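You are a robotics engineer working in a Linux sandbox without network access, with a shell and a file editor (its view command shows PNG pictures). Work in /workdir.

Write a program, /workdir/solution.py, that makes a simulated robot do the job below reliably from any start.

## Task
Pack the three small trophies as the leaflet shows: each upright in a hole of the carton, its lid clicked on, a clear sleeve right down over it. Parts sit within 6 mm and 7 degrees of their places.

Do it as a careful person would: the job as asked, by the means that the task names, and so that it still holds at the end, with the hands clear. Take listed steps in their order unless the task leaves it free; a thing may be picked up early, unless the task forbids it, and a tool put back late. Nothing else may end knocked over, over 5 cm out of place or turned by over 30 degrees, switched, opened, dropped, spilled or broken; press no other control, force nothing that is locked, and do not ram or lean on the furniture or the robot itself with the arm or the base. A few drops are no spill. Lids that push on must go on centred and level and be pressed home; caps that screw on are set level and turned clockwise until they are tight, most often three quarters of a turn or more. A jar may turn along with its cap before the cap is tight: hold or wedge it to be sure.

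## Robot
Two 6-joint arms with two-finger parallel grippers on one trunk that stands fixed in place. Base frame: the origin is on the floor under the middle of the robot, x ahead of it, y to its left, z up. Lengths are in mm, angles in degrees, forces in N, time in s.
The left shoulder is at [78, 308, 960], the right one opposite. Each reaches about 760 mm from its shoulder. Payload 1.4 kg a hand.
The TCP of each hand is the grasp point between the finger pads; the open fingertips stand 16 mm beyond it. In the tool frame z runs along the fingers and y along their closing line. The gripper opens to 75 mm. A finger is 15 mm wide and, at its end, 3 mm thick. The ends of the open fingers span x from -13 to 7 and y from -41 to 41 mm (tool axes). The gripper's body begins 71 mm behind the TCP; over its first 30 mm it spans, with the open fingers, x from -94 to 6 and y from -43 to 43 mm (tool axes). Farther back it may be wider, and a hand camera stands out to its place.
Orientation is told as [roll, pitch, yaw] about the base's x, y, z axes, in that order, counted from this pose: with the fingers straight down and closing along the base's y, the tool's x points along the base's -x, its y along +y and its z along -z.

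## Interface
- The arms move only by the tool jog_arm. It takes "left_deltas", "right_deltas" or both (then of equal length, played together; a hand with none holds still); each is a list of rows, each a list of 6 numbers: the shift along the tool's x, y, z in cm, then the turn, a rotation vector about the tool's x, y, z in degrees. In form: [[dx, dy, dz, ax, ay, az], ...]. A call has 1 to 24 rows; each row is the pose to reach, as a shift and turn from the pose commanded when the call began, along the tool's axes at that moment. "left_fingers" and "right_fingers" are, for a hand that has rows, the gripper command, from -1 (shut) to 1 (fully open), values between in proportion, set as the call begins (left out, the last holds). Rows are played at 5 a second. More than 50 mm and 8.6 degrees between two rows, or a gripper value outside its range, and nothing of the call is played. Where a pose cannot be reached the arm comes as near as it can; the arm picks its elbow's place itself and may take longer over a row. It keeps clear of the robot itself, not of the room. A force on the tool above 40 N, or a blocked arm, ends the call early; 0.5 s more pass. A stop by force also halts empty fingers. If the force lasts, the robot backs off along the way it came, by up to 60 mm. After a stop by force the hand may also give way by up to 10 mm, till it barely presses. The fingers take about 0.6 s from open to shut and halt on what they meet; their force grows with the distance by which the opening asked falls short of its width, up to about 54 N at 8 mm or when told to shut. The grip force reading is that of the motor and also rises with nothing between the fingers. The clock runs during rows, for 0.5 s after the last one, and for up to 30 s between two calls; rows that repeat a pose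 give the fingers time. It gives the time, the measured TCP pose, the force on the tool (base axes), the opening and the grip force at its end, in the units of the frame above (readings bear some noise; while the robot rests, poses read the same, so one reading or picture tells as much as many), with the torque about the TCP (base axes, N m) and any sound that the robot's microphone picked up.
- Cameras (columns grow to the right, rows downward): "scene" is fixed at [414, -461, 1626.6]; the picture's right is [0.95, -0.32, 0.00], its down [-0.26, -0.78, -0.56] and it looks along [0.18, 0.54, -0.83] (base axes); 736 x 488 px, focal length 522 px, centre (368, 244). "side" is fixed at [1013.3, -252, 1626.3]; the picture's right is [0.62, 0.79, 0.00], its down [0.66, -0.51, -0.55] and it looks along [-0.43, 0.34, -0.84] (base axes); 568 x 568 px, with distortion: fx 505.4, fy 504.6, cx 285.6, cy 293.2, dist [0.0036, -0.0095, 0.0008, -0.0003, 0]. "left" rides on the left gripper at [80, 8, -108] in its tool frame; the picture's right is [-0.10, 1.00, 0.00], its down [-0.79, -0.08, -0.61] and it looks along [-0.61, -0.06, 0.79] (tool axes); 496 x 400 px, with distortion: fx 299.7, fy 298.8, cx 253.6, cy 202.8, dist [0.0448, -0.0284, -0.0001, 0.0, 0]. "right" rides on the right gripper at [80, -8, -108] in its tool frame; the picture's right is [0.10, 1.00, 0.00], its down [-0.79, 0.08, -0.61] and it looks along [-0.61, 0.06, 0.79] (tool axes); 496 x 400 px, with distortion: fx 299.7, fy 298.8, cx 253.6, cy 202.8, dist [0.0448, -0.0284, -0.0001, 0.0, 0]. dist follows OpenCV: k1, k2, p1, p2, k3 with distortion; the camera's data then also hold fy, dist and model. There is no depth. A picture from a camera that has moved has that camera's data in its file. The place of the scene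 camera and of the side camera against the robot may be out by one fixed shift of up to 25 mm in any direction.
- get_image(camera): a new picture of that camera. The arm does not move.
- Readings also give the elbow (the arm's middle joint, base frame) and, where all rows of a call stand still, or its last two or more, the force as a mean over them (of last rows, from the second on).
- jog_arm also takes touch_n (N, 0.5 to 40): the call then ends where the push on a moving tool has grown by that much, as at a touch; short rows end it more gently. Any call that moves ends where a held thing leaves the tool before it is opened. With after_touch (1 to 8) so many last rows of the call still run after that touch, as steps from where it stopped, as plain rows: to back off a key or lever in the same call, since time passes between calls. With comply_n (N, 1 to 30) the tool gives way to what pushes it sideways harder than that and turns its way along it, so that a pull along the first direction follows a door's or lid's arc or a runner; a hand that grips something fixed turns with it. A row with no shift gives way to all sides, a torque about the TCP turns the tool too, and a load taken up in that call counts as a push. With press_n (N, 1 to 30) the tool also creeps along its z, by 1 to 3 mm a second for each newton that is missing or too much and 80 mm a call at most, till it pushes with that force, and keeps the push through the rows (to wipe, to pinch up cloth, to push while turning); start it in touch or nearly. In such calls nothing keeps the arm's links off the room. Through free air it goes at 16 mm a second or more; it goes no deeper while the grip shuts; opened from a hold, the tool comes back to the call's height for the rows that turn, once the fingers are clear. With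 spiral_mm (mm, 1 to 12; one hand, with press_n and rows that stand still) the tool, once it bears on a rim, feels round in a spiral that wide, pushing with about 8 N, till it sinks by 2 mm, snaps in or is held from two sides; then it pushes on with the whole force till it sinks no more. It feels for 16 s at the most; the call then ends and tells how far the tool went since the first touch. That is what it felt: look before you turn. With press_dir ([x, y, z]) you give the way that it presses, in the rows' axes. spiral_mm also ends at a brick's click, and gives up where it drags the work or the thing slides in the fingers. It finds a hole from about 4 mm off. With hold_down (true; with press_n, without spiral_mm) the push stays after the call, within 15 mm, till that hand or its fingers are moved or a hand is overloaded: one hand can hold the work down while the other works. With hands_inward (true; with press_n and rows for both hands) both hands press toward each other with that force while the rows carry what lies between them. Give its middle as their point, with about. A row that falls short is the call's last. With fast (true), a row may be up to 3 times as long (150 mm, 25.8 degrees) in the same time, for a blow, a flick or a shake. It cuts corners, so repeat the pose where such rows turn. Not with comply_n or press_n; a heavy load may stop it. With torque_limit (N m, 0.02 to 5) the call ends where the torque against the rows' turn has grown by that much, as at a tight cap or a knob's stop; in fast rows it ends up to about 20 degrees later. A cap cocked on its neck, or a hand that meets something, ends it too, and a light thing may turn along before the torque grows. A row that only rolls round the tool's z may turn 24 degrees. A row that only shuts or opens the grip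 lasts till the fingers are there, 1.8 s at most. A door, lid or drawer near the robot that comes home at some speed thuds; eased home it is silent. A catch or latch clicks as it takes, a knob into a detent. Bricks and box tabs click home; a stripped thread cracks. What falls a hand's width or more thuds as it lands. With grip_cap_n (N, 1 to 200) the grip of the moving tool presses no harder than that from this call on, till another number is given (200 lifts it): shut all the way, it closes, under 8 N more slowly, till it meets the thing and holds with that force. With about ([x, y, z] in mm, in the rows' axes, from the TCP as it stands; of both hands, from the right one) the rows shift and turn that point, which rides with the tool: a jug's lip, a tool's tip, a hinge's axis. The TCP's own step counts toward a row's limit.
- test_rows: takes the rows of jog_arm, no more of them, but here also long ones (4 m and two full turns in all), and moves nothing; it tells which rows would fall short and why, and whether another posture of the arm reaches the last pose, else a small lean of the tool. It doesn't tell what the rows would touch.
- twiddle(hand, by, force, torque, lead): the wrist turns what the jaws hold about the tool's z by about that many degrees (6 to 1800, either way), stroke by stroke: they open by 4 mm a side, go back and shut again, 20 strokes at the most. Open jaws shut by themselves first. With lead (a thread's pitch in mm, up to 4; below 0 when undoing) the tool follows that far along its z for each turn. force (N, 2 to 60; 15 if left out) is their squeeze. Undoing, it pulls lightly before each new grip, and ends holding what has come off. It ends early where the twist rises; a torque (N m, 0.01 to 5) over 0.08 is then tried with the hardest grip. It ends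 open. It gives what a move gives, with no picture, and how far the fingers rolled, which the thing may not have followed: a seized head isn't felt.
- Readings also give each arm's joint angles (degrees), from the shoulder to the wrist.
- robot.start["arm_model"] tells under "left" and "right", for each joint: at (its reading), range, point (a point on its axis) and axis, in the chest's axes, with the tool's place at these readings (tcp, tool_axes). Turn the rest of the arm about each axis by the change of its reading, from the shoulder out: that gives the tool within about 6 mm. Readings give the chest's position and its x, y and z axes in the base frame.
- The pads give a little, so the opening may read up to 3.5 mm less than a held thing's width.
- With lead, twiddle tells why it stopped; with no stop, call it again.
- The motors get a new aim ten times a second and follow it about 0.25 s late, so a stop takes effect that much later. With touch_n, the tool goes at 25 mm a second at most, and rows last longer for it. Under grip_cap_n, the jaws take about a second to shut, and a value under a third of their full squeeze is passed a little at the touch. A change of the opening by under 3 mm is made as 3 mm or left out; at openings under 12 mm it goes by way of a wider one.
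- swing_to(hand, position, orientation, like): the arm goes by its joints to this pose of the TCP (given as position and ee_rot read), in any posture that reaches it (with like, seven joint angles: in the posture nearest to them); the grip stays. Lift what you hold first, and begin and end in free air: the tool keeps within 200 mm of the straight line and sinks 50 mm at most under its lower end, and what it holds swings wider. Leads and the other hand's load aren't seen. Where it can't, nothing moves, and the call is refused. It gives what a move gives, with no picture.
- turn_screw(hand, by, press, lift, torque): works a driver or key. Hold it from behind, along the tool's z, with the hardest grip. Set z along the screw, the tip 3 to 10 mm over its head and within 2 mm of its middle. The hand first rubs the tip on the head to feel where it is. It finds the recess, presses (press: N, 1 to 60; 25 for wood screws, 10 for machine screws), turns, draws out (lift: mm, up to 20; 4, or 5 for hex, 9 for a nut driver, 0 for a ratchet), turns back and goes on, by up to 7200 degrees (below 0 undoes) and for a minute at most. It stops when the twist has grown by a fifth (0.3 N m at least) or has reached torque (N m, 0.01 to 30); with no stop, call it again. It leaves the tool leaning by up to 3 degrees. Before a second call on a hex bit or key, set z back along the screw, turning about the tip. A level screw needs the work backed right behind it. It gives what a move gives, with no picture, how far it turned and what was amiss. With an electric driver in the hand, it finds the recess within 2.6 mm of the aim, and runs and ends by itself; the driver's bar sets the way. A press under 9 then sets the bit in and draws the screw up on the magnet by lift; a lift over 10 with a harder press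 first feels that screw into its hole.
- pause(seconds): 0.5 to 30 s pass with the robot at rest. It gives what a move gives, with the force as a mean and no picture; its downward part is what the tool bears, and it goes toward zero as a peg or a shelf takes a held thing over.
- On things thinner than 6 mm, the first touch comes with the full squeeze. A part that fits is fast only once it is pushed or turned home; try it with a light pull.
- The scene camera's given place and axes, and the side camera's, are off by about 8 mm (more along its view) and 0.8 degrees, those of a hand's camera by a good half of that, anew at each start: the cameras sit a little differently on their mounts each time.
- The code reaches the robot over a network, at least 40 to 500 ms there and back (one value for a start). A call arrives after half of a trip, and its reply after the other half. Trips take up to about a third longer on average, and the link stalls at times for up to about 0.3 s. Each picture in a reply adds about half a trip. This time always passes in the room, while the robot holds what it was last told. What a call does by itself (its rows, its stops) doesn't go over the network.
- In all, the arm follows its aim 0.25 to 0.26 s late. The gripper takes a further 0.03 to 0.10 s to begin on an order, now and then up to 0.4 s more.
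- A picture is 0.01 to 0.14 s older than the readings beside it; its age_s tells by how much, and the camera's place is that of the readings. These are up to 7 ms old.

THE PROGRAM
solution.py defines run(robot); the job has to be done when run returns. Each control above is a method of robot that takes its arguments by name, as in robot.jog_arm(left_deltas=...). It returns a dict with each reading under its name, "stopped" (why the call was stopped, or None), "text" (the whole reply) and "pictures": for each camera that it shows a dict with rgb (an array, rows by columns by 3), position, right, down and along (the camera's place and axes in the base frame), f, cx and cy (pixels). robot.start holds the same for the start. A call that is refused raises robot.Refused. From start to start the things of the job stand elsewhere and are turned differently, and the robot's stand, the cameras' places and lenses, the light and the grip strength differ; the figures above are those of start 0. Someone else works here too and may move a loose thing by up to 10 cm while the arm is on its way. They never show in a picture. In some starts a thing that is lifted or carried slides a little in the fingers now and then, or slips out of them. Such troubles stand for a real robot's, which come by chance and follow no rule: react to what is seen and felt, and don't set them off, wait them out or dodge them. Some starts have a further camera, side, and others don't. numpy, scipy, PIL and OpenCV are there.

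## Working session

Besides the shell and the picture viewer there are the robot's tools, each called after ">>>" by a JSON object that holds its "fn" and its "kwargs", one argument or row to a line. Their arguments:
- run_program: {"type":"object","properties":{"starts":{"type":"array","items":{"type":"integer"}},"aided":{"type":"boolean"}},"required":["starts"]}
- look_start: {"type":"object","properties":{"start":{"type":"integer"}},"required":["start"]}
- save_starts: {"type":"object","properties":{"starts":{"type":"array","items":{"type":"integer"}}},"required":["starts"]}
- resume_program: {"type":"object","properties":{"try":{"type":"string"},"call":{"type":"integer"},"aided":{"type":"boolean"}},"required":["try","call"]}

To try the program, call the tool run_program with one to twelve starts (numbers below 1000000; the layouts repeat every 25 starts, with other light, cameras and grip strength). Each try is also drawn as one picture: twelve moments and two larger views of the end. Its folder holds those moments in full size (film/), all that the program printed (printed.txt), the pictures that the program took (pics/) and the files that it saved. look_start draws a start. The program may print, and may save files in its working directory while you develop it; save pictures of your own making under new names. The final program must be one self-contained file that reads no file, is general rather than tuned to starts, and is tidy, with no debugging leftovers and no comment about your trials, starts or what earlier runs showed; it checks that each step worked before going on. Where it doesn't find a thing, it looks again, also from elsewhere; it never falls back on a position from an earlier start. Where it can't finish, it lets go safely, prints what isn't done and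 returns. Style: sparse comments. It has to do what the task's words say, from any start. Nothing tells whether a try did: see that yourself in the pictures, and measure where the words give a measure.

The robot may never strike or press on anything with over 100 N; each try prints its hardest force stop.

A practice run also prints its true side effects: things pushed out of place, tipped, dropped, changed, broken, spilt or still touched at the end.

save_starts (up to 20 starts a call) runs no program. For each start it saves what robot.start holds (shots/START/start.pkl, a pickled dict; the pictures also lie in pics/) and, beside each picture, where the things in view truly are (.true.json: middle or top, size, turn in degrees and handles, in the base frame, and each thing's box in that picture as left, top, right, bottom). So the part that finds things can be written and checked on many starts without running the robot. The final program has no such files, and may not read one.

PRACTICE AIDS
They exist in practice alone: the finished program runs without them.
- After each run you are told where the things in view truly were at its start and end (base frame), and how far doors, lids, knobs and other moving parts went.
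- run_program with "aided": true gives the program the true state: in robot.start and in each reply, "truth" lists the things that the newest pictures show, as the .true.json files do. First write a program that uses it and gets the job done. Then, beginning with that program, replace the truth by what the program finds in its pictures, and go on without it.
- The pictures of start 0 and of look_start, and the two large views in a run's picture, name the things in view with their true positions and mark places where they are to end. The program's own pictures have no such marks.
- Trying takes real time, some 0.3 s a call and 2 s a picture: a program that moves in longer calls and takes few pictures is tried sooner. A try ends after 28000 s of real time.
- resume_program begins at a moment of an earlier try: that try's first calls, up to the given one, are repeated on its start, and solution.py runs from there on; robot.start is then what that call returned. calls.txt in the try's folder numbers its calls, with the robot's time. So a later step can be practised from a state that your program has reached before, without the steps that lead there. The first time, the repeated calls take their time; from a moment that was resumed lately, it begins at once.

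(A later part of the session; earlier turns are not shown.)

```bash
cd /workdir && cat src/e_plan.py src/f_look.py
```

```text
# ---------------------------------------------------------------- planning

def grip(height, tilt, azimuth=0.0, depth=0.0):
    """The tool in a part's frame: on its axis, closing across it, tilted away from pointing down it."""
    return shift(z=height) @ turn("z", azimuth) @ turn("y", 180 - np.asarray(tilt)) @ shift(z=depth)


def holds(height, tilts, depth):
    return grip(height, np.unique(np.r_[tilts, -np.array(tilts)]), 0, depth)


# Ways to hold a part: to set it in its place, and merely to carry it, by its top or low down.
SETTING_HOLDS = {"trophy": holds(141, range(0, 91, 5), -2), "lid": holds(32, range(0, 66, 3), -8), "sleeve": holds(140, range(0, 91, 5), -6)}
TOP_HOLDS = {"trophy": holds(140, range(30, 151, 5), -5)}
LOW_HOLDS = {"trophy": holds(13, range(70, 141, 5), -10), "lid": holds(6.5, range(60, 176, 5), -8)}
APPROACH, UNEXPLORED = 50.0, 925.0


def width(kind, hold):
    return 2 * np.interp(along(hold, 6)[2], *np.reshape(SHAPES[kind], (-1, 2)).T)


def opening(kind, hold):
    return min(width(kind, hold) + 20, OPEN)


def at_top(kind, grips):
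    return grips[..., 2, 3] > 0.7 * SHAPES[kind][-1][2]


class Space:
    """What stands where, and how the arms get round it."""

    def __init__(self, arms):
        self.arms, self.things, self.bench, self.tray_top = arms, [], None, SLEEVE_HEIGHT + 15
        self.random = np.random.default_rng(0)

    def other(self, arm):
        return self.arms[arm is self.arms[0]]

    def all(self, kind):
        return [t for t in self.things if t.kind == kind]

    def distance(self, points, skip=()):
        """Distance to the table, the robot's stand, the things and the unexplored space round them."""
        if self.bench is None:
            return points[..., 2] - UNEXPLORED
        x, y, z = np.moveaxis(place(inv(self.bench), points), -1, 0)
        ahead, aside, height = points[..., 0], np.abs(points[..., 1]), points[..., 2]
        out = np.minimum.reduce([z, outside(ahead - 135, aside - 375, height - 905), outside(ahead - 176, aside - 450, height - 848),
                                 outside(ahead - 110, aside - 130),
                                 outside(440 - np.abs(x - 275), z - 75), outside(425 - x, z - self.tray_top),
                                 outside(x + 270, z - 220), outside(x - 340, 165 + 0.25 * z - y, z - 270)])
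        for thing in self.things:
            if thing not in skip:
                near = norm(points - thing.middle, axis=-1) < (170 if thing.kind in SHAPES else 280)
                out[near] = np.minimum(out[near], thing.distance(points[near]))
        return out

    def clearance(self, arm, q, gap=None, load=None, skip=(), alone=False):
        """The least distance of an arm and its load (thing, hold) from all else, for a stack of postures."""
        thing, hold = load or (arm.held, arm.hold)
        points, radii = arm.balls(q, arm.gap if gap is None else gap, place(hold, thing.skin()) if thing else np.zeros((0, 3)))
        distance = self.distance(points, [thing, *skip])
        if not alone:
            distance = np.minimum(distance, self.other(arm).distance(points))
        return (distance - radii).min(-1)

    def route(self, arm, goal, gap=None, margin=22.0):
        """Postures that lead to the goal; the margin shrinks toward ends that lie close to something."""
        ends = np.array([arm.q, goal])
        marks = vec([0, 87, -44, 0], 0, [0, -117, -166, 100])
        tight, at = self.clearance(arm, ends, gap), place(arm.forward(ends), marks)

        def free(q):
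            away = norm(place(arm.forward(q), marks)[:, None] - at, axis=-1).max(-1)
            return self.clearance(arm, q, gap) > np.minimum((tight - 2 + 0.15 * away).min(1), margin)

        def joined(a, b):
            return free(np.linspace(a, b, 7)[1:-1]).all() and free(np.linspace(a, b, int(np.abs(a - b).sum() / 2.5) + 3)).all()

        if joined(*ends):
            return [goal]
        tools = arm.forward(ends)
        back, up = grid([0, 40, 90], [0, 40, 90, 160])
        vias = [arm.inverse(shift(z=up) @ tool @ shift(z=-back)) for tool in tools]
        blend = ends[0] + self.random.random((240, 1)) * (ends[1] - ends[0])
        vias = np.vstack(vias + [blend + self.random.random((240, 1)) * self.random.normal([0, -35, 0, 0, 0, 0], [25, 20, 30, 40, 15, 15], (240, 6))])
        vias = vias[arm.room(vias) > 0]
        vias = vias[free(vias)]
        lengths = norm((vias[:, None] - ends) * [1, 1, 1, 0.6, 0.5, 0.3], axis=-1)
        reached = [[], []]
        for via in vias[np.argsort(lengths.sum(1))][:90]:
            sees = [joined(end, via) for end in ends]
            if all(sees):
                return [via, goal]
            for k in np.flatnonzero(sees):
                reached[k].append(via)
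                for partner in reached[1 - k][-3:]:
                    if joined(via, partner):
                        return [partner, via, goal] if k else [via, partner, goal]
        if margin > 4:
            return self.route(arm, goal, gap, 0.4 * margin)
        raise NoWay(f"no free way for the {arm.side} arm")

    def travel(self, arm, goal, gap=None):
        arm.follow(self.route(arm, goal, gap), 0.7 if arm.held else 1.0, gap)

    def park(self, arm):
        rest = np.array([-12, -15, 95, 60, 90, 0.0])
        if np.abs(arm.q - rest).max() > 3:
            self.travel(arm, rest)

    def viewpoint(self, view, points, distance, elevation, unlike=(), skip=(), busy=None, elbow=None):
        """A posture from which the view's camera shows the points, and from another side than the eyes `unlike`.

        `busy` are postures that the other arm is about to take; `elbow` is an angle wanted for that joint.
        """
        arm, other, centre = view.arm, self.other(view.arm), points.mean(0)
        azimuth, rise, far, roll, up, aside = self.random.uniform([0, 12, -0.3, 0, -10, -22], [360, 85, 1.1, 360, 26, 22], (40000, 6)).T
        cameras = shift(*centre) @ grip(0, rise - 90, azimuth, -distance * np.exp(far)) @ turn("z", roll) @ turn("x", -up) @ turn("y", aside)
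        q = arm.inverse(cameras @ inv(arm.mount))
        room = arm.room(q)
        able = room > 5
        cost = (3 * np.abs(far) + np.abs(rise - elevation) / 30 + norm(q - arm.q, axis=1) / 200 + 3 * np.exp(-np.abs(room) / 10))[able]
        cameras, q = cameras[able], q[able]
        if len(q) == 0:
            return None
        cost += 8 * (1 - sample(view.free(12), view.pixels(place(inv(cameras), points))).mean(1))
        cost += 5 * (1 - arm.trim_angles(q - arm.skew)[1][:, 0]) if elbow is None else np.abs(q[:, 2] - elbow) / 2
        for eye in unlike:
            cost += 2.5 * (unit(cameras[:, :3, 3] - centre) @ unit(eye - centre)) ** 4
        order, busy, found = np.argsort(cost)[:3000], [other.q] if busy is None else busy, []
        for batch in np.array_split(order, 1 + len(order) // 200):
            batch = batch[self.clearance(arm, q[batch], OPEN) > 25]
            for posture in busy:
                balls, radii = arm.balls(q[batch], OPEN)
                batch = batch[(other.distance(balls, posture, OPEN) - radii).min(-1) > 30]
            for i in batch[:40]:
                blocked = hidden(cameras[i, :3, 3], points, [t for t in self.things if t not in skip], other, busy[0], other.gap)
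                found.append((cost[i] + 8 * blocked.mean(), i))
            if len(found) >= 40:
                break
        return q[min(found)[1]] if found else None

    def rate(self, arm, thing, frame, grips, lift, straight=1.0):
        """For each hold on a part at this frame: its cost (infinite if it can't be done) and the best tool pose."""
        tools = frame @ turn("z", np.arange(0, 360, 4)) @ grips[:, None]
        q = arm.inverse(np.array([tools, shift(z=lift) @ tools, tools @ shift(z=-APPROACH)]))
        room, roll = arm.room(q).min(0), np.abs(tools[..., 2, 1])
        cost = np.exp(-np.abs(room) / 15) + 3 * np.exp(-np.abs(room) / 5) + 8 * roll + straight * np.abs(q[0, ..., 4] - 90) / 80
        cost += sum(6 * np.exp(-(norm(q - posture, axis=-1).min(0) / 20) ** 2) for posture in arm.balked)
        able = (room > 0) & (roll < 0.45)
        cost[~able] = np.inf
        if able.any():
            clear = self.clearance(arm, q[:, able], opening(thing.kind, grips[0]), (None, None), [thing], alone=True)
            clear = (clear.T / [1, 2, 2]).min(1)
            cost[able] += np.where(clear > 0.5, 12 / (np.abs(clear) + 2), np.inf)
        return cost.min(1), tools[np.arange(len(grips)), cost.argmin(1)]

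    def meeting(self, giver, grips, costs):
        """The poses of both tools at which the other hand can take the giver's part by one of these holds."""
        draw, count = self.random, 100000
        taker, part = self.other(giver), giver.held
        gap = max(opening(part.kind, hold) for hold in (grips[0], inv(giver.hold)))
        pairings = (giver.hold @ turn("z", np.arange(0, 360, 6)) @ grips[:, None]).reshape(-1, 4, 4)
        balls = taker.hand_balls(gap)
        apart = np.min([(hand_distance(place(shift(z=a) @ pairings @ shift(z=-b), balls[:, :3]), gap) - balls[:, 3]).min(1)
                        for a, b in ((0, 0), (APPROACH, 0), (0, APPROACH))], 0)
        costs = np.where(apart > 10, np.repeat(costs, 60) + 25 / np.abs(apart), np.inf)
        if costs.min() == np.inf:
            return None
        liking = np.exp(costs.min() - costs)
        chosen = draw.choice(len(costs), count, p=liking / liking.sum())
        spots = self.bench @ pose(position=draw.uniform([-80, -100, 100], [420, 130, 300], (count, 3)))
        gives = spots @ grip(0, draw.uniform(10, 180, count), draw.uniform(0, 360, count), -80) @ turn("z", draw.uniform(0, 360, count)) @ inv(giver.hold)
        gives = gives[giver.room(giver.inverse(gives)) > 5][:3000]
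        giving = giver.inverse(gives[:, None] @ shift(z=[0, -APPROACH]))
        able = np.flatnonzero((giver.room(giving) > 3).all(1) & (self.clearance(giver, giving, gap, alone=True) > 25).all(1))
        if len(able) == 0:
            return None
        able = draw.choice(able, count)
        gives, giving, takes = gives[able], giving[able], gives[able] @ pairings[chosen]
        room = np.minimum(giver.room(giving[:, 0]), taker.room(taker.inverse(takes)))
        cost = np.where(room > 5, costs[chosen] + 2 * np.exp(-np.abs(room) / 15) + along(gives @ giver.hold, 80)[:, 2] / 200, np.inf)
        for i in np.argsort(cost)[:min(1500, np.isfinite(cost).sum())]:
            taking = taker.inverse(takes[i] @ shift(z=[0, -APPROACH]))
            points, radii = taker.balls(taking, gap)
            if (taker.room(taking).min() > 3 and self.clearance(taker, taking, gap, skip=[part], alone=True).min() > 25
                    and all((giver.distance(points, q, gap) - radii * 1.15).min() > 8 for q in giving[i])):
                return gives[i], takes[i]
        return None




# ---------------------------------------------------------------- keeping track

PARTS = ("trophy", "lid", "sleeve")
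WAYS = turn("z", np.arange(0, 360, 3))
LYING = {"trophy": shift(z=20) @ turn("y", 85.5) @ shift(z=-128), "lid": shift(z=20) @ turn("y", 123) @ shift(z=-8),
         "sleeve": shift(z=SLEEVE_RADIUS) @ turn("y", 90) @ shift(z=-SLEEVE_HEIGHT / 2)}
# How each thing may rest on the bench: as it is supplied, then as it may lie after a fall.
STANCES = {
    "crate": [(shift(z=np.arange(-40, 41, 10))[:, None] @ WAYS[np.r_[-30:30]]).reshape(-1, 4, 4)],
    "carton": [WAYS[np.r_[-30:30]]],
    "trophy": [shift(z=z) @ WAYS @ turn("y", dip) @ LYING["trophy"] for z, dip in ((6, 0), (5, 18), (30, 0), (30, -18))],
    "lid": [shift(z=[3]), WAYS[::5] @ LYING["lid"], shift(z=10) @ WAYS[::15] @ turn("y", 25),
            shift(z=[CELL_FLOOR]), shift(z=CELL_FLOOR) @ WAYS[::5] @ LYING["lid"]],
    "sleeve": [shift(z=[3]), WAYS[:60] @ LYING["sleeve"], shift(z=20) @ WAYS @ turn("y", 16) @ LYING["sleeve"]],
}
# How a part may have come to rest over its seat: straight, then askew.
ASKEW = WAYS[::20] @ turn("y", 13)
PERCHES = {"trophy": [shift(z=[0]), []], "lid": [shift(z=[4]), shift(z=5) @ ASKEW],
           "sleeve": [shift(z=[0, 10, 90]), [*shift(z=86) @ ASKEW @ shift(z=-80), *shift(z=110) @ ASKEW @ shift(z=-25)]]}
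LIKELY, SURE = 2.0, 3.0
SWEEP = np.array([(0, 100, 60, 105, -20), (18, 85, 72, 75, 40), (-14, 100, 58, 90, 0), (24, 76, 70, 110, -50), (14, 84, 46, 80, 20)])
SWEEP_TURNS = {"left": np.array([-55, -25, 0, 25, 45]), "right": np.array([-15, 0, 18, 35, 52])}


class Scene(Space):
    """Finds the things with the hand cameras. The bench frame is where the crate first stood, x along the table."""

    def __init__(self, robot):
        super().__init__([Arm(robot, "left"), Arm(robot, "right")])
        self.robot, self.calibration, self.last_view = robot, Calibration(self.arms), {}
        self.carton = None

    def picture(self, arm):
        self.last_view[arm] = View(self.robot.get_image(camera=arm.side)["pictures"][arm.side], arm, self.other(arm))
        return self.last_view[arm]

    @property
    def area(self):
        return self.bench @ shift(-190, -270), (910, 540)

    def placed(self, kind, cell):
        return next((t for t in self.all(kind) if t.cell == cell), None)

    def seat(self, kind, cell):
        if kind == "lid":
            return self.placed("trophy", cell).frame @ shift(z=TROPHY_HEIGHT - LID_PLUG)
        return self.carton.frame @ shift(CELLS[cell, 0], 0, HOLE_FLOOR if kind == "trophy" else CELL_FLOOR)

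    def open_cells(self, kind):
        below = PARTS[:PARTS.index(kind)]
        return [cell for cell in range(3) if all(self.placed(k, cell) for k in below) and not self.placed(kind, cell)]

    def seated(self, part, cell):
        off = inv(self.seat(part.kind, cell)) @ part.frame
        return norm(off[:2, 3]) < 8 and -8 < off[2, 3] < 5 and lean(off) < 5

    def explore(self):
        """Calibrates the arms on pictures from high above the table, and finds the bench by the crate."""
        views = []
        for more in (0, 12, -12):
            for arm in self.arms:
                self.park(arm)
            for arm in self.arms:
                for q in np.c_[SWEEP_TURNS[arm.side] + more, SWEEP]:
                    self.travel(arm, q, OPEN)
                    views.append(self.picture(arm))
                self.park(arm)
                views.append(self.picture(arm))
                self.calibration.measure_fingers(arm, views[-6:])
            self.calibration.solve(views[-12:], [60, 40, 25, 15, 10, 6, 4, 3])
            self.things = self.seek("crate", views, 1, [], [], shift(60, 800, 740) @ turn("z", -90), (1500, 900))
            if self.things:
                self.bench = moved_onto(self.things[0].frame, shift(*self.things[0].frame[:3, 3]))
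                self.things += self.seek("lid", views, 3, [], self.things, *self.area)
                return
        raise Trouble("the crate is nowhere to be seen")

    def look_round(self, widely):
        """Pictures of each stretch of the bench from several sides, taken with the free hands."""
        spots = place(inv(self.bench), np.array([thing.middle for thing in self.things]))
        tray = spots[spots[:, 0] > 430, 1]
        tray = (tray.min() + tray.max()) / 2 if len(tray) else 30
        stretches = [(vec(*grid([-100, 0, 100], [-70, 0, 70]), 25), 280), (vec(*grid([190, 300, 410], [-70, 30]), 40), 280),
                     (vec(*grid([490, 600], tray + np.array([-120, 0, 120]), [15, 160])), 380)]
        views, eyes, free = [], [[], [], []], [arm for arm in self.arms if not arm.held]
        for arm in free:
            self.park(arm)
        self.tray_top = SLEEVE_HEIGHT + 15
        for arm in free:
            stops = [(k, None) for k in ([0, 0, 1, 1, 2] if arm.side == "left" else [2, 2, 2, 1, 1, 0])]
            # The calibration needs pictures from a stretched arm, too.
            for k, elbow in stops + [(1, 48), (1, 38)] * (self.carton is None):
                points, distance = stretches[k]
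                points = place(self.bench, points + widely * self.random.normal(0, [50, 70, 0], points.shape))
                parts = [t for t in self.things if t.kind in PARTS]
                q = self.viewpoint(self.last_view[arm], points, distance + 60 * widely, 65, eyes[k], parts, elbow=elbow)
                if q is not None:
                    with contextlib.suppress(NoWay):
                        self.travel(arm, q, OPEN)
                        views.append(self.picture(arm))
                        eyes[k].append(views[-1].frame[:3, 3])
            self.park(arm)
        if len(views) < 2:
            raise Trouble("no free view of the bench")
        return views

    def seek(self, kind, views, count, guesses, known, corner, extent):
        """Up to `count` things of a kind, anywhere in an area or at guessed frames, which come in groups, the likelier first."""
        ranked = functools.cache(lambda k: search(kind, views, STANCES[kind][k], known, corner, extent))
        found, tried, guesses = [], [], iter(guesses)
        for ranks, k in itertools.product((slice(2 * count + 1), slice(2 * count + 1, None)), range(len(STANCES[kind]))):
            if sum(thing.evidence > SURE for thing in found) >= count:
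                break
            for frame in next(guesses, []) + ranked(k)[ranks]:
                thing = Thing(kind, frame)
                tried.append(thing)
                for _ in range(3):
                    locate(thing, views, resting(thing, 8, 3 if kind in PARTS and k == 0 else 8), known, 16 if kind == "crate" else 8)
                    if not 1 < thing.evidence < SURE:
                        break
            found = []
            for thing in sorted(tried, key=lambda t: -t.evidence):
                core = np.array([thing.frame[:3, 3], thing.middle, 2 * thing.middle - thing.frame[:3, 3]])
                if thing.evidence > 1 and all(t.distance(core).min() > 3 for t in found + known if t.kind == kind):
                    found.append(thing)
        return found[:count]

    def survey(self, widely=False):
        """Looks round and finds all things anew, but for those in hand and the trophies with their lids on."""
        views = self.look_round(widely)
        if self.carton is None:
            self.calibration.solve(views, [24, 12, 6, 4, 3, 2, 2, 2])
        area, held = self.area, [arm.held for arm in self.arms if arm.held]
        known = self.seek("crate", views, 1, [[t.frame for t in self.all("crate")]], held, *area) or self.all("crate")
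        cartons = self.seek("carton", views, 1, [[t.frame for t in self.all("carton")]], [t for t in self.things if t is not self.carton], *area)
        if not cartons:
            raise Trouble("the carton is nowhere to be seen")
        earlier = [t for t in self.things if t not in held]
        for part in (t for t in earlier if t.cell is not None):
            part.frame = cartons[0].frame @ inv(self.carton.frame) @ part.frame
        capped = [t for t in earlier if t.cell is not None and t.kind != "sleeve" and self.placed("lid", t.cell)]
        self.carton, self.things, sure = cartons[0], known + cartons + held + capped, len(held + capped)
        for kind in ("trophy", "sleeve", "lid"):
            cells, former = self.open_cells(kind), [t for t in earlier if t.kind == kind and t not in capped]
            guesses = [[self.seat(kind, cell) @ perch for cell in cells for perch in group] for group in PERCHES[kind]]
            guesses[0] += [t.frame for t in former if t.cell is None]
            for part in self.seek(kind, views, 3 - len(self.all(kind)), guesses, self.things, *area):
                familiar = any(norm(t.middle - part.middle) < 8 for t in former)
                if familiar or part.evidence > LIKELY:
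                    part.cell = next((cell for cell in cells if kind != "lid" and self.seated(part, cell)), None)
                    sure += familiar or part.evidence > SURE
                    self.things.append(part)
            # What was out of sight this time is taken to be where it was last seen.
            for part in former:
                if (len(self.all(kind)) < 3 and all(norm(t.middle - part.middle) > 30 for t in self.all(kind))
                        and sum(len(in_sight(part, view, self.things)[0]) for view in views) < 100):
                    self.things.append(part)
        self.tray_top = min(TRAY_RIM, TRAY_FLOOR + self.arms[0].padding)
        return sure == 9

    def take_stock(self, widely):
        for arm in (arm for arm in self.arms if arm.held):
            with contextlib.suppress(Trouble):
                arm.send([arm.aim])
        for again in range(3):
            if self.survey(widely or again > 0):
                return

    def watch(self, arm, posts=()):
        """Pictures of what an arm is doing: its own, and the other hand's from where it stands and from its other posts."""
        watcher = self.other(arm)
        views = [self.picture(watcher)]
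        for q in [q for q in posts if np.abs(q - watcher.q).max() > 3]:
            with contextlib.suppress(NoWay):
                self.travel(watcher, q, OPEN)
                views.append(self.picture(watcher))
        return [self.picture(arm), *views]

    def track(self, views, things, priors):
        """Measures a part, its bearer and others afresh; returns how far they lie from where they were thought."""
        before, part = [thing.frame for thing in things], things[0]
        for thing, prior in zip(things, priors):
            locate(thing, views, prior, self.things)
        if part.evidence < SURE and any(arm.held is part for arm in self.arms):
            priors = [slid(part, views, priors[0], self.things), *priors[1:]]
            locate(part, views, priors[0], self.things)
        fit(things, views, priors, self.things, 4)
        missing = [thing.kind for thing in things[:2] if thing.evidence < 1 and (thing is part or thing.seen > 90)]
        for thing, frame in zip(things, before):
            if missing or thing.evidence < 1:
                thing.frame = frame
            elif thing is self.carton:
                for packed in (t for t in self.things if t.cell is not None and t not in things):
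                    packed.frame = thing.frame @ inv(frame) @ packed.frame
        if missing:
            raise Trouble(f"the {missing[0]} is not where it was")
        for arm in self.arms:
            if arm.held in things:
                arm.take(arm.held)
        return max(norm(thing.middle - Thing(thing.kind, frame).middle) for thing, frame in zip(things, before))
```

```bash
cd /workdir && cat src/d_see.py; cat dev.py dbg.py opt.py inj.py
```

```text
# ---------------------------------------------------------------- finding things

# What is seen of the turned parts: lower height, its radius, upper height, its radius, colour.
SURFACES = {
    "trophy": [(0, 8, 3, 8, GOLD), (3, 6.5, 22, 6.5, GOLD), (22, 8, 26, 8, GOLD), (26, 8, 60, 17, None), (60, 17, 108, 20, None), (108, 18, 149, 21.2, GREEN)],
    "lid": [(0, 18, 4, 18, None), (4, 24, 8.5, 24, GOLD), (8.5, 19.5, 11.5, 19.5, GOLD), (11.5, 14.5, 14.5, 14.5, GOLD),
            (14.5, 9, 17.5, 9, GOLD), (17.5, 4, 21, 4, None), (21, 7, 33.5, 7, GOLD), (33.5, 6.5, 37.5, 2, GOLD)],
    "sleeve": [(0, 34.6, 160, 34.6, CLEAR)],
}
SQUARE = np.array([(1, 0, 0), (0, 1, 0), (-1, 0, 0), (0, -1, 0)], float)


def radial(angles):
    return vec(np.cos(np.radians(angles)), np.sin(np.radians(angles)), 0)


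def edge(points, tangents, outward, colour):
    return np.hstack([*np.broadcast_arrays(points, tangents, outward), np.full((len(points), 1), colour)])


def ring(centre, radius, colour):
    out = radial(np.linspace(0, 360, int(8 + 1.3 * radius), endpoint=False))
    return edge(centre + radius * out, np.cross(UP, out), out, colour)


def side_of(centre, half, out, colour, spacing, inset, side=1):
    way = np.cross(UP, out)
    reach = np.abs(way) @ half - inset
    return edge(centre + half * out + way * np.linspace(-reach, reach, int(2 * reach / spacing))[:, None], way, side * out, colour)


def outline(kind, eye):
    """The edges of a thing that show from an eye: points, their normals square to the line of sight, colours."""
    edges = []
    if kind == "crate":
        edges = [side_of(52 * UP, vec(142, 107, 0), out, BLUE, 10, 30) for out in SQUARE]
    elif kind == "carton":
        for out in SQUARE:
            half = vec(123, 42, 0)
            edges.append(side_of(UP * CARTON_TOP * (out @ (eye - half * out) < 0), half, out, BROWN, 12, 5))
            for cell in CELLS:
                behind = out @ (eye - cell) > CELL_HALF
                edges.append(side_of(cell + UP * (CARTON_TOP if behind else CELL_FLOOR), vec(CELL_HALF, CELL_HALF, 0), out, BROWN, 9, 8, -1))
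        edges += [ring(cell + HOLE_MOUTH * UP, HOLE_RADIUS, BROWN) for cell in CELLS]
    else:
        for z0, r0, z1, r1, colour in (s for s in SURFACES[kind] if s[4] is not None):
            slope = (r1 - r0) / (z1 - z0)
            spread = np.degrees(np.arccos(np.clip((r0 + slope * (eye[2] - z0)) / norm(eye[:2]), -1, 1)))
            heights = np.linspace(0, z1 - z0, 2 + int(2 * (z1 - z0 - 2) ** 0.5))[1:-1, None]
            for out in radial(heading(eye) + np.array([-spread, spread])):
                edges.append(edge(r0 * out + z0 * UP + heights * (UP + slope * out), UP + slope * out, out, colour))
            edges += [ring(z0 * UP, r0, colour), ring(z1 * UP, r1, colour)]
    points, tangents, outward, colours = np.split(np.vstack(edges), [3, 6, 9], 1)
    sight, colours = unit(points - eye), colours[:, 0].astype(int)
    normals = unit(np.cross(tangents, sight))
    normals *= np.sign((normals * outward).sum(1, keepdims=True))
    if kind == "crate":
        points, shown = points + 8 * normals, normals[:, 2] > -0.3
    elif kind == "carton":
        top = points + sight * ((CARTON_TOP - points[:, 2]) / np.minimum(sight[:, 2], -1e-3))[:, None]
        top[:, 0] -= CELL_PITCH * np.round(points[:, 0] / CELL_PITCH)
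        shown = (np.abs(points[:, :2]) > [122, 41]).any(1) | (np.abs(top[:, :2]).max(1) < CELL_HALF + 0.1)
    else:
        profile = np.array([s[:4] for s in SURFACES[kind]], float).reshape(-1, 2)
        rays = (points + 0.3 * normals)[:, None] + sight[:, None] * np.arange(-60, 61, 1.5)[:, None]
        inside = norm(rays[..., :2], axis=-1) < np.interp(rays[..., 2], *profile.T, -1, -1)
        near_rim = (points[:, 2] == profile[-1, 0]) & (eye[2] > profile[-1, 0] + 15) & (kind != "lid") & inside.any(1)
        colours[near_rim] = EDGE
        shown = ~inside.any(1) | near_rim
    return points[shown], normals[shown], colours[shown]


def edge_candidates(view, points, normals, colours, reach):
    """The best few edges across each outline point: their offsets along its normal, and how well they suit it."""
    smooth = view.layers()[0]
    offsets = np.arange(-reach, reach + 0.01, 0.2 if reach < 6 else 0.4)
    lines = view.project(points[:, None] + normals[:, None] * offsets[:, None])
    across = unit(lines[:, -1] - lines[:, 0])[:, None]
    sideways = across[..., ::-1] * [1, -1]
    inner, outer = (sum(sample(smooth, lines + s * across + t * sideways) for t in (-1.5, 0, 1.5)) / 3 for s in (-0.75, 0.75))
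    step = ndimage.gaussian_filter1d(norm(outer - inner, axis=-1), 1.2)
    suits = np.full(step.shape, 0.7)
    for colour in set(colours) - {EDGE}:
        own, layer = colours == colour, view.colour(colour) - view.colour(BLUE) * (colour == GOLD) / 2
        depths = (-2, -5) if colour == GREEN else (-2.2,)
        within = np.max([sample(layer, lines[own] + d * across[own]) for d in depths], 0)
        suits[own] = np.clip((0.6 if colour == CLEAR else 0.2) + 1.5 * (within - sample(layer, lines[own] + 2.2 * across[own])), 0.05, 1)
    merit = suits * step ** 2 / (step ** 2 + (5 + 0.02 * (inner + outer).mean(-1)) ** 2) * sample(view.layers()[2], lines)
    merit[:, 1:-1] *= (step[:, 1:-1] > step[:, :-2]) & (step[:, 1:-1] >= step[:, 2:])
    best = 1 + np.argsort(-merit[:, 1:-1], 1)[:, :4]
    return offsets[best], np.take_along_axis(merit, best, 1)


def hidden(eye, points, things, arm, q, gap):
    """Which points lie behind one of the things or an arm."""
    rays = points[..., None, :] + (eye - points)[..., None, :] * np.linspace(0.12, 0.97, 26)[:, None] ** 2
    blocked = arm.distance(rays, q, gap) < 4
    for thing in things:
        near = norm(rays - thing.middle, axis=-1) < (85 if thing.kind in SHAPES else 200)
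        if near.any():
            blocked[near] |= thing.distance(rays[near]) < 0.5
    return blocked.any(-1)


def in_sight(thing, view, others):
    """The part of a thing's outline that a view shows, in the base frame."""
    eye = view.frame[:3, 3]
    points, normals, colours = outline(thing.kind, place(inv(thing.frame), eye)[0])
    points, normals = place(thing.frame, points), normals @ thing.frame[:3, :3].T
    shown = sample(view.layers()[2], view.project(points)) > 0.99
    if shown.any():
        shown[shown] = ~hidden(eye, points[shown], [t for t in others if t is not thing and {t.kind, thing.kind} != {"sleeve"}], *view.other)
    return points[shown], normals[shown], colours[shown]


def roam(thing, views, prior, others):
    """Draws frames round the expected one and closes in on those that have the thing's colours just within its outline."""
    expected, pivot, spread = prior
    tests = []
    for view in views:
        points, normals, colours = in_sight(thing, view, others)
        for colour in set(colours) - {EDGE}:
            own = colours == colour
            spots = np.vstack([points[own] + depth * normals[own] for depth in (-5, -1.5, 1.5, 5)])
            tests.append((view, view.colour(colour) * view.layers()[2], spots, np.repeat([1, 1, -1, -1], own.sum())))
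    if not tests:
        return
    draw, mean, scatter = np.random.default_rng(0), np.zeros(6), np.diag(np.square(spread))
    for count in (500, 300, 200, 150, 100):
        steps = draw.multivariate_normal(mean, scatter, count)
        moves = pivot @ from_step(steps) @ inv(pivot)
        score = sum(sample(layer, view.pixels(place(inv(view.frame) @ moves, spots))) @ signs for view, layer, spots, signs in tests)
        best = steps[np.argsort(((steps / spread) ** 2).sum(1) - score)[:15]]
        mean, scatter = best[:4].mean(0), np.cov(best.T) + np.diag(np.square(spread)) / 400
    thing.frame = pivot @ from_step(mean) @ inv(pivot) @ expected


def fit(things, views, priors, others, reach, starts=1):
    """Moves things till their outlines lie on edges of the pictures, rates each match and returns a score for the whole.

    A prior is the expected frame, a pivot frame and the spread of the shift and turn about that pivot.
    Every view but the first may be off by a small shift of its own, and in each an outline may look a little wider.
    """
    swells = [0.6] * len(things)
    doubts = [0.01] + [np.hypot(views[0].doubt, view.doubt) for view in views[1:]]
    spread = np.concatenate([p[2] for p in priors] + [[doubt] * 3 + swells for doubt in doubts])
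    state, rows = np.zeros(len(spread)), []
    for k, (thing, (expected, pivot, _)) in enumerate(zip(things, priors)):
        state[6 * k:6 * k + 6] = to_step(inv(pivot) @ thing.frame @ inv(expected) @ pivot)
        centre = (thing.frame @ inv(expected) @ pivot)[:3, 3]
        thing.match = thing.seen = 0
        for j, view in enumerate(views):
            points, normals, colours = in_sight(thing, view, others)
            if len(points) > 5:
                slopes = np.zeros((len(points), len(spread)))
                slopes[:, 6 * k:6 * k + 6] = np.hstack([normals @ pivot[:3, :3], np.radians(np.cross(points - centre, normals)) @ pivot[:3, :3]])
                own = slopes[:, 6 * len(things) + (3 + len(things)) * j:]
                own[:, :3], own[:, 3 + k] = normals, 1
                noise = np.hypot(0.4, norm(points - view.frame[:3, 3], axis=1) / 400)
                rows.append((slopes, noise, np.full(len(points), k), *edge_candidates(view, points, normals, colours, reach)))
    if not rows:
        return -np.inf
    slopes, noise, owner, offsets, merits = (np.concatenate(column) for column in zip(*rows))
    guesses = np.random.default_rng(0).normal(size=(starts, len(spread))) * spread
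    guesses *= np.minimum(1, np.linspace(0, 0.7 * reach, starts) / np.sqrt(np.mean((guesses @ slopes.T) ** 2, 1)))[:, None]
    stray, share = 0.15, 0.3
    for blur in reach * np.array([0.2, 0.2, 0.14, 0.1, 0.07, 0.05, 0.03, 0, 0, 0]):
        variance = noise ** 2 + blur ** 2
        likely = merits * np.exp(-(offsets - (guesses @ slopes.T)[..., None]) ** 2 / (2 * variance[:, None]))
        weights = share * likely / ((stray + likely.sum(-1)) * variance)[..., None]
        system = slopes.T * weights.sum(-1)[:, None] @ slopes + np.diag(spread ** -2)
        guesses = np.linalg.solve(system, ((weights * offsets).sum(-1) @ slopes - state / spread ** 2)[..., None])[..., 0]
    scores = share * np.log1p(likely.max(-1) / stray).sum(1) - (((state + guesses) / spread) ** 2).sum(1) / 2
    best = scores.argmax()
    for k, (thing, (expected, pivot, _)) in enumerate(zip(things, priors)):
        thing.frame = pivot @ from_step((state + guesses[best])[6 * k:6 * k + 6]) @ inv(pivot) @ expected
        normals, hits = slopes[owner == k, 6 * k:6 * k + 3], likely[best, owner == k].max(-1)
        # The match is that of the direction in which the outline fits worst.
        met = normals.T * hits @ normals + 8 * np.eye(3) * hits.sum() / (len(hits) + 20)
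        thing.seen, thing.match = len(hits), linalg.eigvalsh(met, normals.T @ normals + 8 * np.eye(3))[0]
    return scores[best]


def probes(kind):
    """Groups of points at which a colour speaks for a thing (positive weight) or against it."""
    round_ = radial(np.arange(0, 360, 12))
    across = (round_ @ [1, -1j, 0]) ** 2
    if kind == "crate":
        rim = np.vstack([side_of(52 * UP, vec(138, 103, 0), out, BLUE, 30, 20)[:, :3] for out in SQUARE])
        return [(rim, BLUE, 1), (rim * [1.2, 1.26, 1], BLUE, -1)]
    if kind == "carton":
        walls = np.vstack([vec(*grid(np.linspace(-110, 110, 8), [-40.5, 40.5]), 30), vec(*grid(np.linspace(-121.5, 121.5, 4), [-25, 0, 25]), 30)])
        return [(walls, BROWN, 1), ((CELLS[:, None] + 24 * round_[::5] + 30 * UP).reshape(-1, 3), BROWN, -1)]
    if kind == "trophy":
        heights, widths = np.array([2, 12, 24, 38, 52, 66, 80, 100]), np.array([4, 3, 4, 8, 13, 16, 18, 17])
        return [(vec(0, *grid([-12, 0, 12], [110, 128, 145])), GREEN, 0.7), (vec(0, [-30, -30, -10, 10, 30, 30], [120, 145, 160, 160, 145, 120]), GREEN, -0.4),
                *[(vec(0, s * widths, heights), BROWN, 0.3) for s in (-1, 0, 1)], *[(vec(0, s * (widths + 17), heights), BROWN, -0.3) for s in (-1, 1)]]
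    if kind == "lid":
        return [(14 * round_[::2] + 10 * UP, GOLD, 0.7), (36 * round_[::2] + 10 * UP, GOLD, -0.7), (23 * round_ + 5 * UP, EDGE, across)]
    axis = vec(0, 0, np.linspace(20, 140, 7))
    return [(33.5 * round_ + z * UP, EDGE, across) for z in (1, 55, 105, SLEEVE_HEIGHT - 2)] + [(axis, CLEAR, 0.35), (axis, BLUE, -0.7)]


def search(kind, views, stances, others, corner, extent):
    """The likeliest frames of a thing within an area, given the heights and turns that it may rest in."""
    cell = 3.0
    size = tuple(int(e / cell) for e in extent)
    height, width = views[0].rgb.shape[:2]
    pixels, weights = vec(np.arange(4, width, 8), np.arange(4, height, 8)[:, None]), {}
    for view in views:
        steepness = np.maximum(-view.rays(pixels)[..., 2], 0)
        ground = view.on_plane(pixels[steepness > 0.4], corner[2, 3] + 25)
        steepness[steepness > 0.4] *= ~hidden(view.frame[:3, 3], ground, others, *view.other)
        weights[view] = view.layers()[2] * cv2.resize(np.float32(ramp(steepness, 0.3, 1) ** 2), (width, height))

    @functools.cache
    def layer(view, colour):
        values = view.edges() if colour == EDGE else view.colour(colour)
        return cv2.blur(np.float32(vec(values.real, values.imag, 1)), (3, 3)) * weights[view][..., None]

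    @functools.cache
    def plan(colour, level):
        total, floor = 0, corner @ shift(z=level)
        for view in views:
            warp = view.lens @ (inv(view.frame) @ floor)[:3, [0, 1, 3]] * [cell, cell, 1]
            above = view.frame[2, 3] > floor[2, 3] + 30
            total += cv2.warpPerspective(layer(view, colour), warp, size, flags=cv2.INTER_LINEAR | cv2.WARP_INVERSE_MAP) * above
        return (total[..., 0] + 1j * total[..., 1]) / (total[..., 2] + (0.5 if colour == EDGE else 0.1))

    sectors = 12 if kind == "trophy" else 1
    best, which = np.zeros((sectors, *size[::-1]), np.float32), np.zeros((sectors, *size[::-1]), int)
    for i, stance in enumerate(stances):
        score, sector = 0, i * sectors // len(stances)
        for points, colour, weight in probes(kind):
            turned = np.exp(-2j * np.radians(heading((corner @ stance)[:3, 0]))) if colour == EDGE else 1
            shares = np.full(len(points), turned * weight / len(points), np.complex64)
            for (x, y, z), share in zip(np.round(place(stance, points) / [cell, cell, 5]).astype(int), shares):
                score += np.roll((share * plan(colour, 5 * z)).real, (-y, -x), (0, 1))
        which[sector, score > best[sector]] = i
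        best[sector] = np.maximum(best[sector], score)
    peaks = np.argwhere((best == ndimage.maximum_filter(best, (3, 13, 13), mode="wrap")) & (best > 0.1))
    return [corner @ shift(cell * x, cell * y) @ stances[which[k, y, x]] for k, y, x in sorted(peaks, key=lambda p: -best[tuple(p)])[:20]]


def resting(thing, slide, rise=1.5):
    """The prior of a thing that may have slid about on what it rests on."""
    upright = lean(thing.frame) < 6
    tilt = 2.0 if thing.kind == "trophy" else 0.5 if upright else 4.0
    return thing.frame, shift(*thing.frame[:3, 3] if upright else thing.middle), [slide, slide, rise, tilt, tilt, slide / 2]


def gripped(arm, slack=0.6):
    """The prior of a held thing, which may have slid and swung but stays midway between the pads."""
    centre = along(arm.hold, along(inv(arm.hold), 6)[2])
    return arm.tool @ shift(y=-centre[1]) @ arm.hold, arm.tool @ shift(z=6), [4, slack, 4, 1.5, 6, 1.5]


def locate(thing, views, prior, others, reach=8):
    """Fits a thing as if it had hardly moved and from where its colours lead, and keeps the better."""
    results, (expected, pivot, spread) = [], prior
    for favour, assumed in ((4, (expected, pivot, 0.3 * np.array(spread))), (0, prior)):
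        thing.frame = expected
        if not favour:
            roam(thing, views, prior, others)
        fit([thing], views, [assumed], others, reach, 20)
        results.append((fit([thing], views, [assumed], others, 4) + favour, thing.frame, thing.match, thing.seen))
    _, thing.frame, thing.match, thing.seen = max(results, key=lambda result: result[0])


def slid(thing, views, prior, others):
    """The prior of a held thing that does not show well, moved if it has slid or swung far in the fingers."""
    expected, pivot, spread = prior
    results = [(max(thing.evidence + 1, 2.5), expected)]
    for frame in (*expected @ shift(z=[-30, -20, -10, 10]), *pivot @ turn("y", [-30, -15, 15, 30]) @ inv(pivot) @ expected):
        locate(thing, views, (frame, pivot, spread), others)
        results.append((thing.evidence, thing.frame))
    return max(results, key=lambda result: result[0])[1], pivot, spread


# ---- dev harness
import pickle, sys, time, traceback
np.set_printoptions(suppress=True, precision=2, linewidth=200)
class Rec:
    def __init__(s, robot):
        s.r = robot; s.start = robot.start; s.Refused = robot.Refused; s.log = [robot.start]; s.last = robot.start
    def __getattr__(s, n):
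        def f(**k):
            r = getattr(s.r, n)(**k); r['call'] = (n, dict(k)); s.log.append(r); s.last = r
            if n == 'get_image': r['tag'] = ''; print(f'  #{len(s.log)-1} pic', k['camera'])
            else:
                sd = 'right' if 'right_deltas' in k else 'left'
                ex = {a: b for a, b in r.items() if a not in s.start and 'allow' not in a and 'mean force' not in a and a not in ('call', 'truth')}
                print(f'  #{len(s.log)-1} t={r["clock"]}', sd[0], len(k.get(sd + '_deltas', [])), {a: (np.round(b, 2).tolist()) for a, b in k.items() if 'deltas' not in a} or '', 'p', r[sd + '_position'], 'F', r[sd + '_contact_force'], 'gap', r[sd + '_finger_gap'], r[sd + '_finger_force'], r['stopped'] or '', ex or '')
            sys.stdout.flush()
            return r
        return f
def harness(body):
    def run(robot):
        out = sys.stdout; sys.stdout = open('log.txt', 'w'); rb = Rec(robot)
        try: body(rb)
        except Exception: traceback.print_exc(file=sys.stdout); traceback.print_exc(file=out)
        finally: pickle.dump(rb.log, open('log.pkl', 'wb')); sys.stdout.flush(); sys.stdout = out
    return run
# ---- dev: tracing
SNAPS = []
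KIND = {'three-cell carton':'carton','small crate':'crate','small trophy':'trophy','small lid':'lid','clear sleeve':'sleeve'}
def desc(t): return f'{t.kind}{"" if t.cell is None else t.cell} {t.frame[:3,3].round(1)} ax{t.frame[:3,2].round(2)} m{t.match:.2f} n{t.seen} e{t.evidence:.1f}'
_Job = Job
class Job(_Job):
    def snap(s, what, **k):
        SNAPS.append(dict(what=what, n=len(s.robot.log)-1, cal=[np.r_[a.offsets,a.mount_error,a.trim_error] for a in s.arms], bench=s.bench,
            things=[(t.kind,t.frame.copy(),t.cell) for t in s.things],
            arms=[dict(motor=a.motor.copy(),aim=a.aim.copy(),slack=a.slack.copy(),bent=a.bent.copy(),gap=a.gap,held=s.things.index(a.held) if a.held in s.things else None,hold=a.hold) for a in s.arms], **k))
        return SNAPS[-1]
    def picture(s, arm):
        v = super().picture(arm); v.i = len(s.robot.log)-1
        SNAPS.append(dict(what='view', n=v.i, side=s.arms.index(arm), bent=v.bent, gap=v.gap, other=v.other_state[1:])); return v
    def track(s, views, things, priors, *a, **k):
        sn = s.snap('track', views=[v.i for v in views], which=[s.things.index(t) for t in things], priors=priors); b=[t.frame for t in things]; t0=time.process_time()
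        try: return super().track(views, things, priors, *a, **k)
        finally:
            sn['after']=[t.frame.copy() for t in things]
            for t,f in zip(things,b): print(f'   track#{sn["n"]}', desc(t), 'moved', (t.frame-f)[:3,3].round(1), f'{lean(inv(f)@t.frame):.1f}deg {time.process_time()-t0:.1f}s')
    def survey(s, *a, **k):
        s.snap('survey'); print('== survey', a, k)
        try: return super().survey(*a, **k)
        finally:
            for t in s.things: print('   ', desc(t))
            for a in s.arms: print('   cal', a.offsets, a.mount_error, a.trim_error)
    def advance(s, kind, *a):
        s.snap('advance'); print(f'== advance {kind} #{len(s.robot.log)-1} t={s.robot.last.get("clock")}')
        if kind in STOP_AT: raise SystemExit
        return super().advance(kind, *a)
    def grasp(s, arm, part, tool, *a):
        h=inv(part.frame)@tool; print(f'== grasp {arm.side} {desc(part)} h{h[2,3]:.0f} tilt {(180-lean(h))*np.sign(-h[2,0]):.0f} q', arm.inverse(tool)); return super().grasp(arm,part,tool,*a)
    def set_in(s, arm, cell, tool):
        print(f'== set_in {arm.side} cell {cell} q', arm.inverse(tool)); return super().set_in(arm,cell,tool)
    def put_down(s, arm, *k): print('== put_down', len(k)); return super().put_down(arm, *k)
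    def seated(s, part, cell):
        off = inv(s.seat(part.kind, cell)) @ part.frame; r = super().seated(part, cell)
        if norm(off[:3,3])<40: print('   seated?', part.kind, cell, off[:3,3].round(1), f'{lean(off):.1f}', r)
        return r
STOP_AT = ()
_run = run
def body(rb):
    try: _run(rb)
    except SystemExit: pass
    finally: pickle.dump(SNAPS, open('snaps.pkl','wb'))
def run(robot):
    harness(body)(robot)
    L=[l.strip()[:150] for l in open('log.txt') if l.startswith(('Trying','Giving','Not done','All three'))]; print('\n'.join(L))
_settle = Arm.settle
def settle(a, goal, point=(0,0,0), *x, **k):
    m = lambda: (place(a.tool, np.array([point], float)) - place(goal, np.array([point], float)))[0].round(1)
    b, n = m(), len(a.robot.log); _settle(a, goal, point, *x, **k)
    if len(a.robot.log) > n: print('  # settle', len(a.robot.log)-n, b, '->', m())
Arm.settle = settle
_creep = _Job.creep
def creep(s, arm, goal, *a):
    r = _creep(s, arm, goal, *a); print('   creep', a, r, (arm.held.frame - goal @ arm.hold)[:3,3].round(1), f'#{len(s.robot.log)-1}'); return r
_Job.creep = creep
MOST_TROUBLES = 8
# ---- dev: let go of a carried part on purpose, to exercise the recovery
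MOST_TROUBLES = 10
_send = Arm.send
PLAN = {}
def send(a, aims, gap=None, **o):
    if not PLAN:
        seed = int(abs(sum(a.robot.start['left_position']) * 1000 + np.sum(a.robot.start['pictures']['left']['rgb'][:20]))); R = np.random.default_rng(seed)
        PLAN.update(R=R, left={'trophy': R.integers(3, 150) if R.random() < 0.3 else 10**6, 'lid': R.integers(8, 55) if R.random() < 0.6 else 10**6, 'sleeve': R.integers(8, 70)}); print('PLAN', PLAN['left'])
    caller = [sys._getframe(i).f_code.co_name for i in (1, 2, 3)]
    if a.held and caller[0] == 'follow' and (caller[1] == 'travel' or caller[2] in ('pick_up', 'lower')):
        k = PLAN['left'][a.held.kind]; PLAN['left'][a.held.kind] -= len(aims)
        if 0 < k <= len(aims):
            _send(a, aims[:max(k, 4)], gap, **o); thing, a.held = a.held, None
            print('== DROP', desc(thing)); _send(a, [a.aim] * 3, OPEN); a.held = thing
            return _send(a, [a.aim] * 3, 0)
    return _send(a, aims, gap, **o)
Arm.send = send
```

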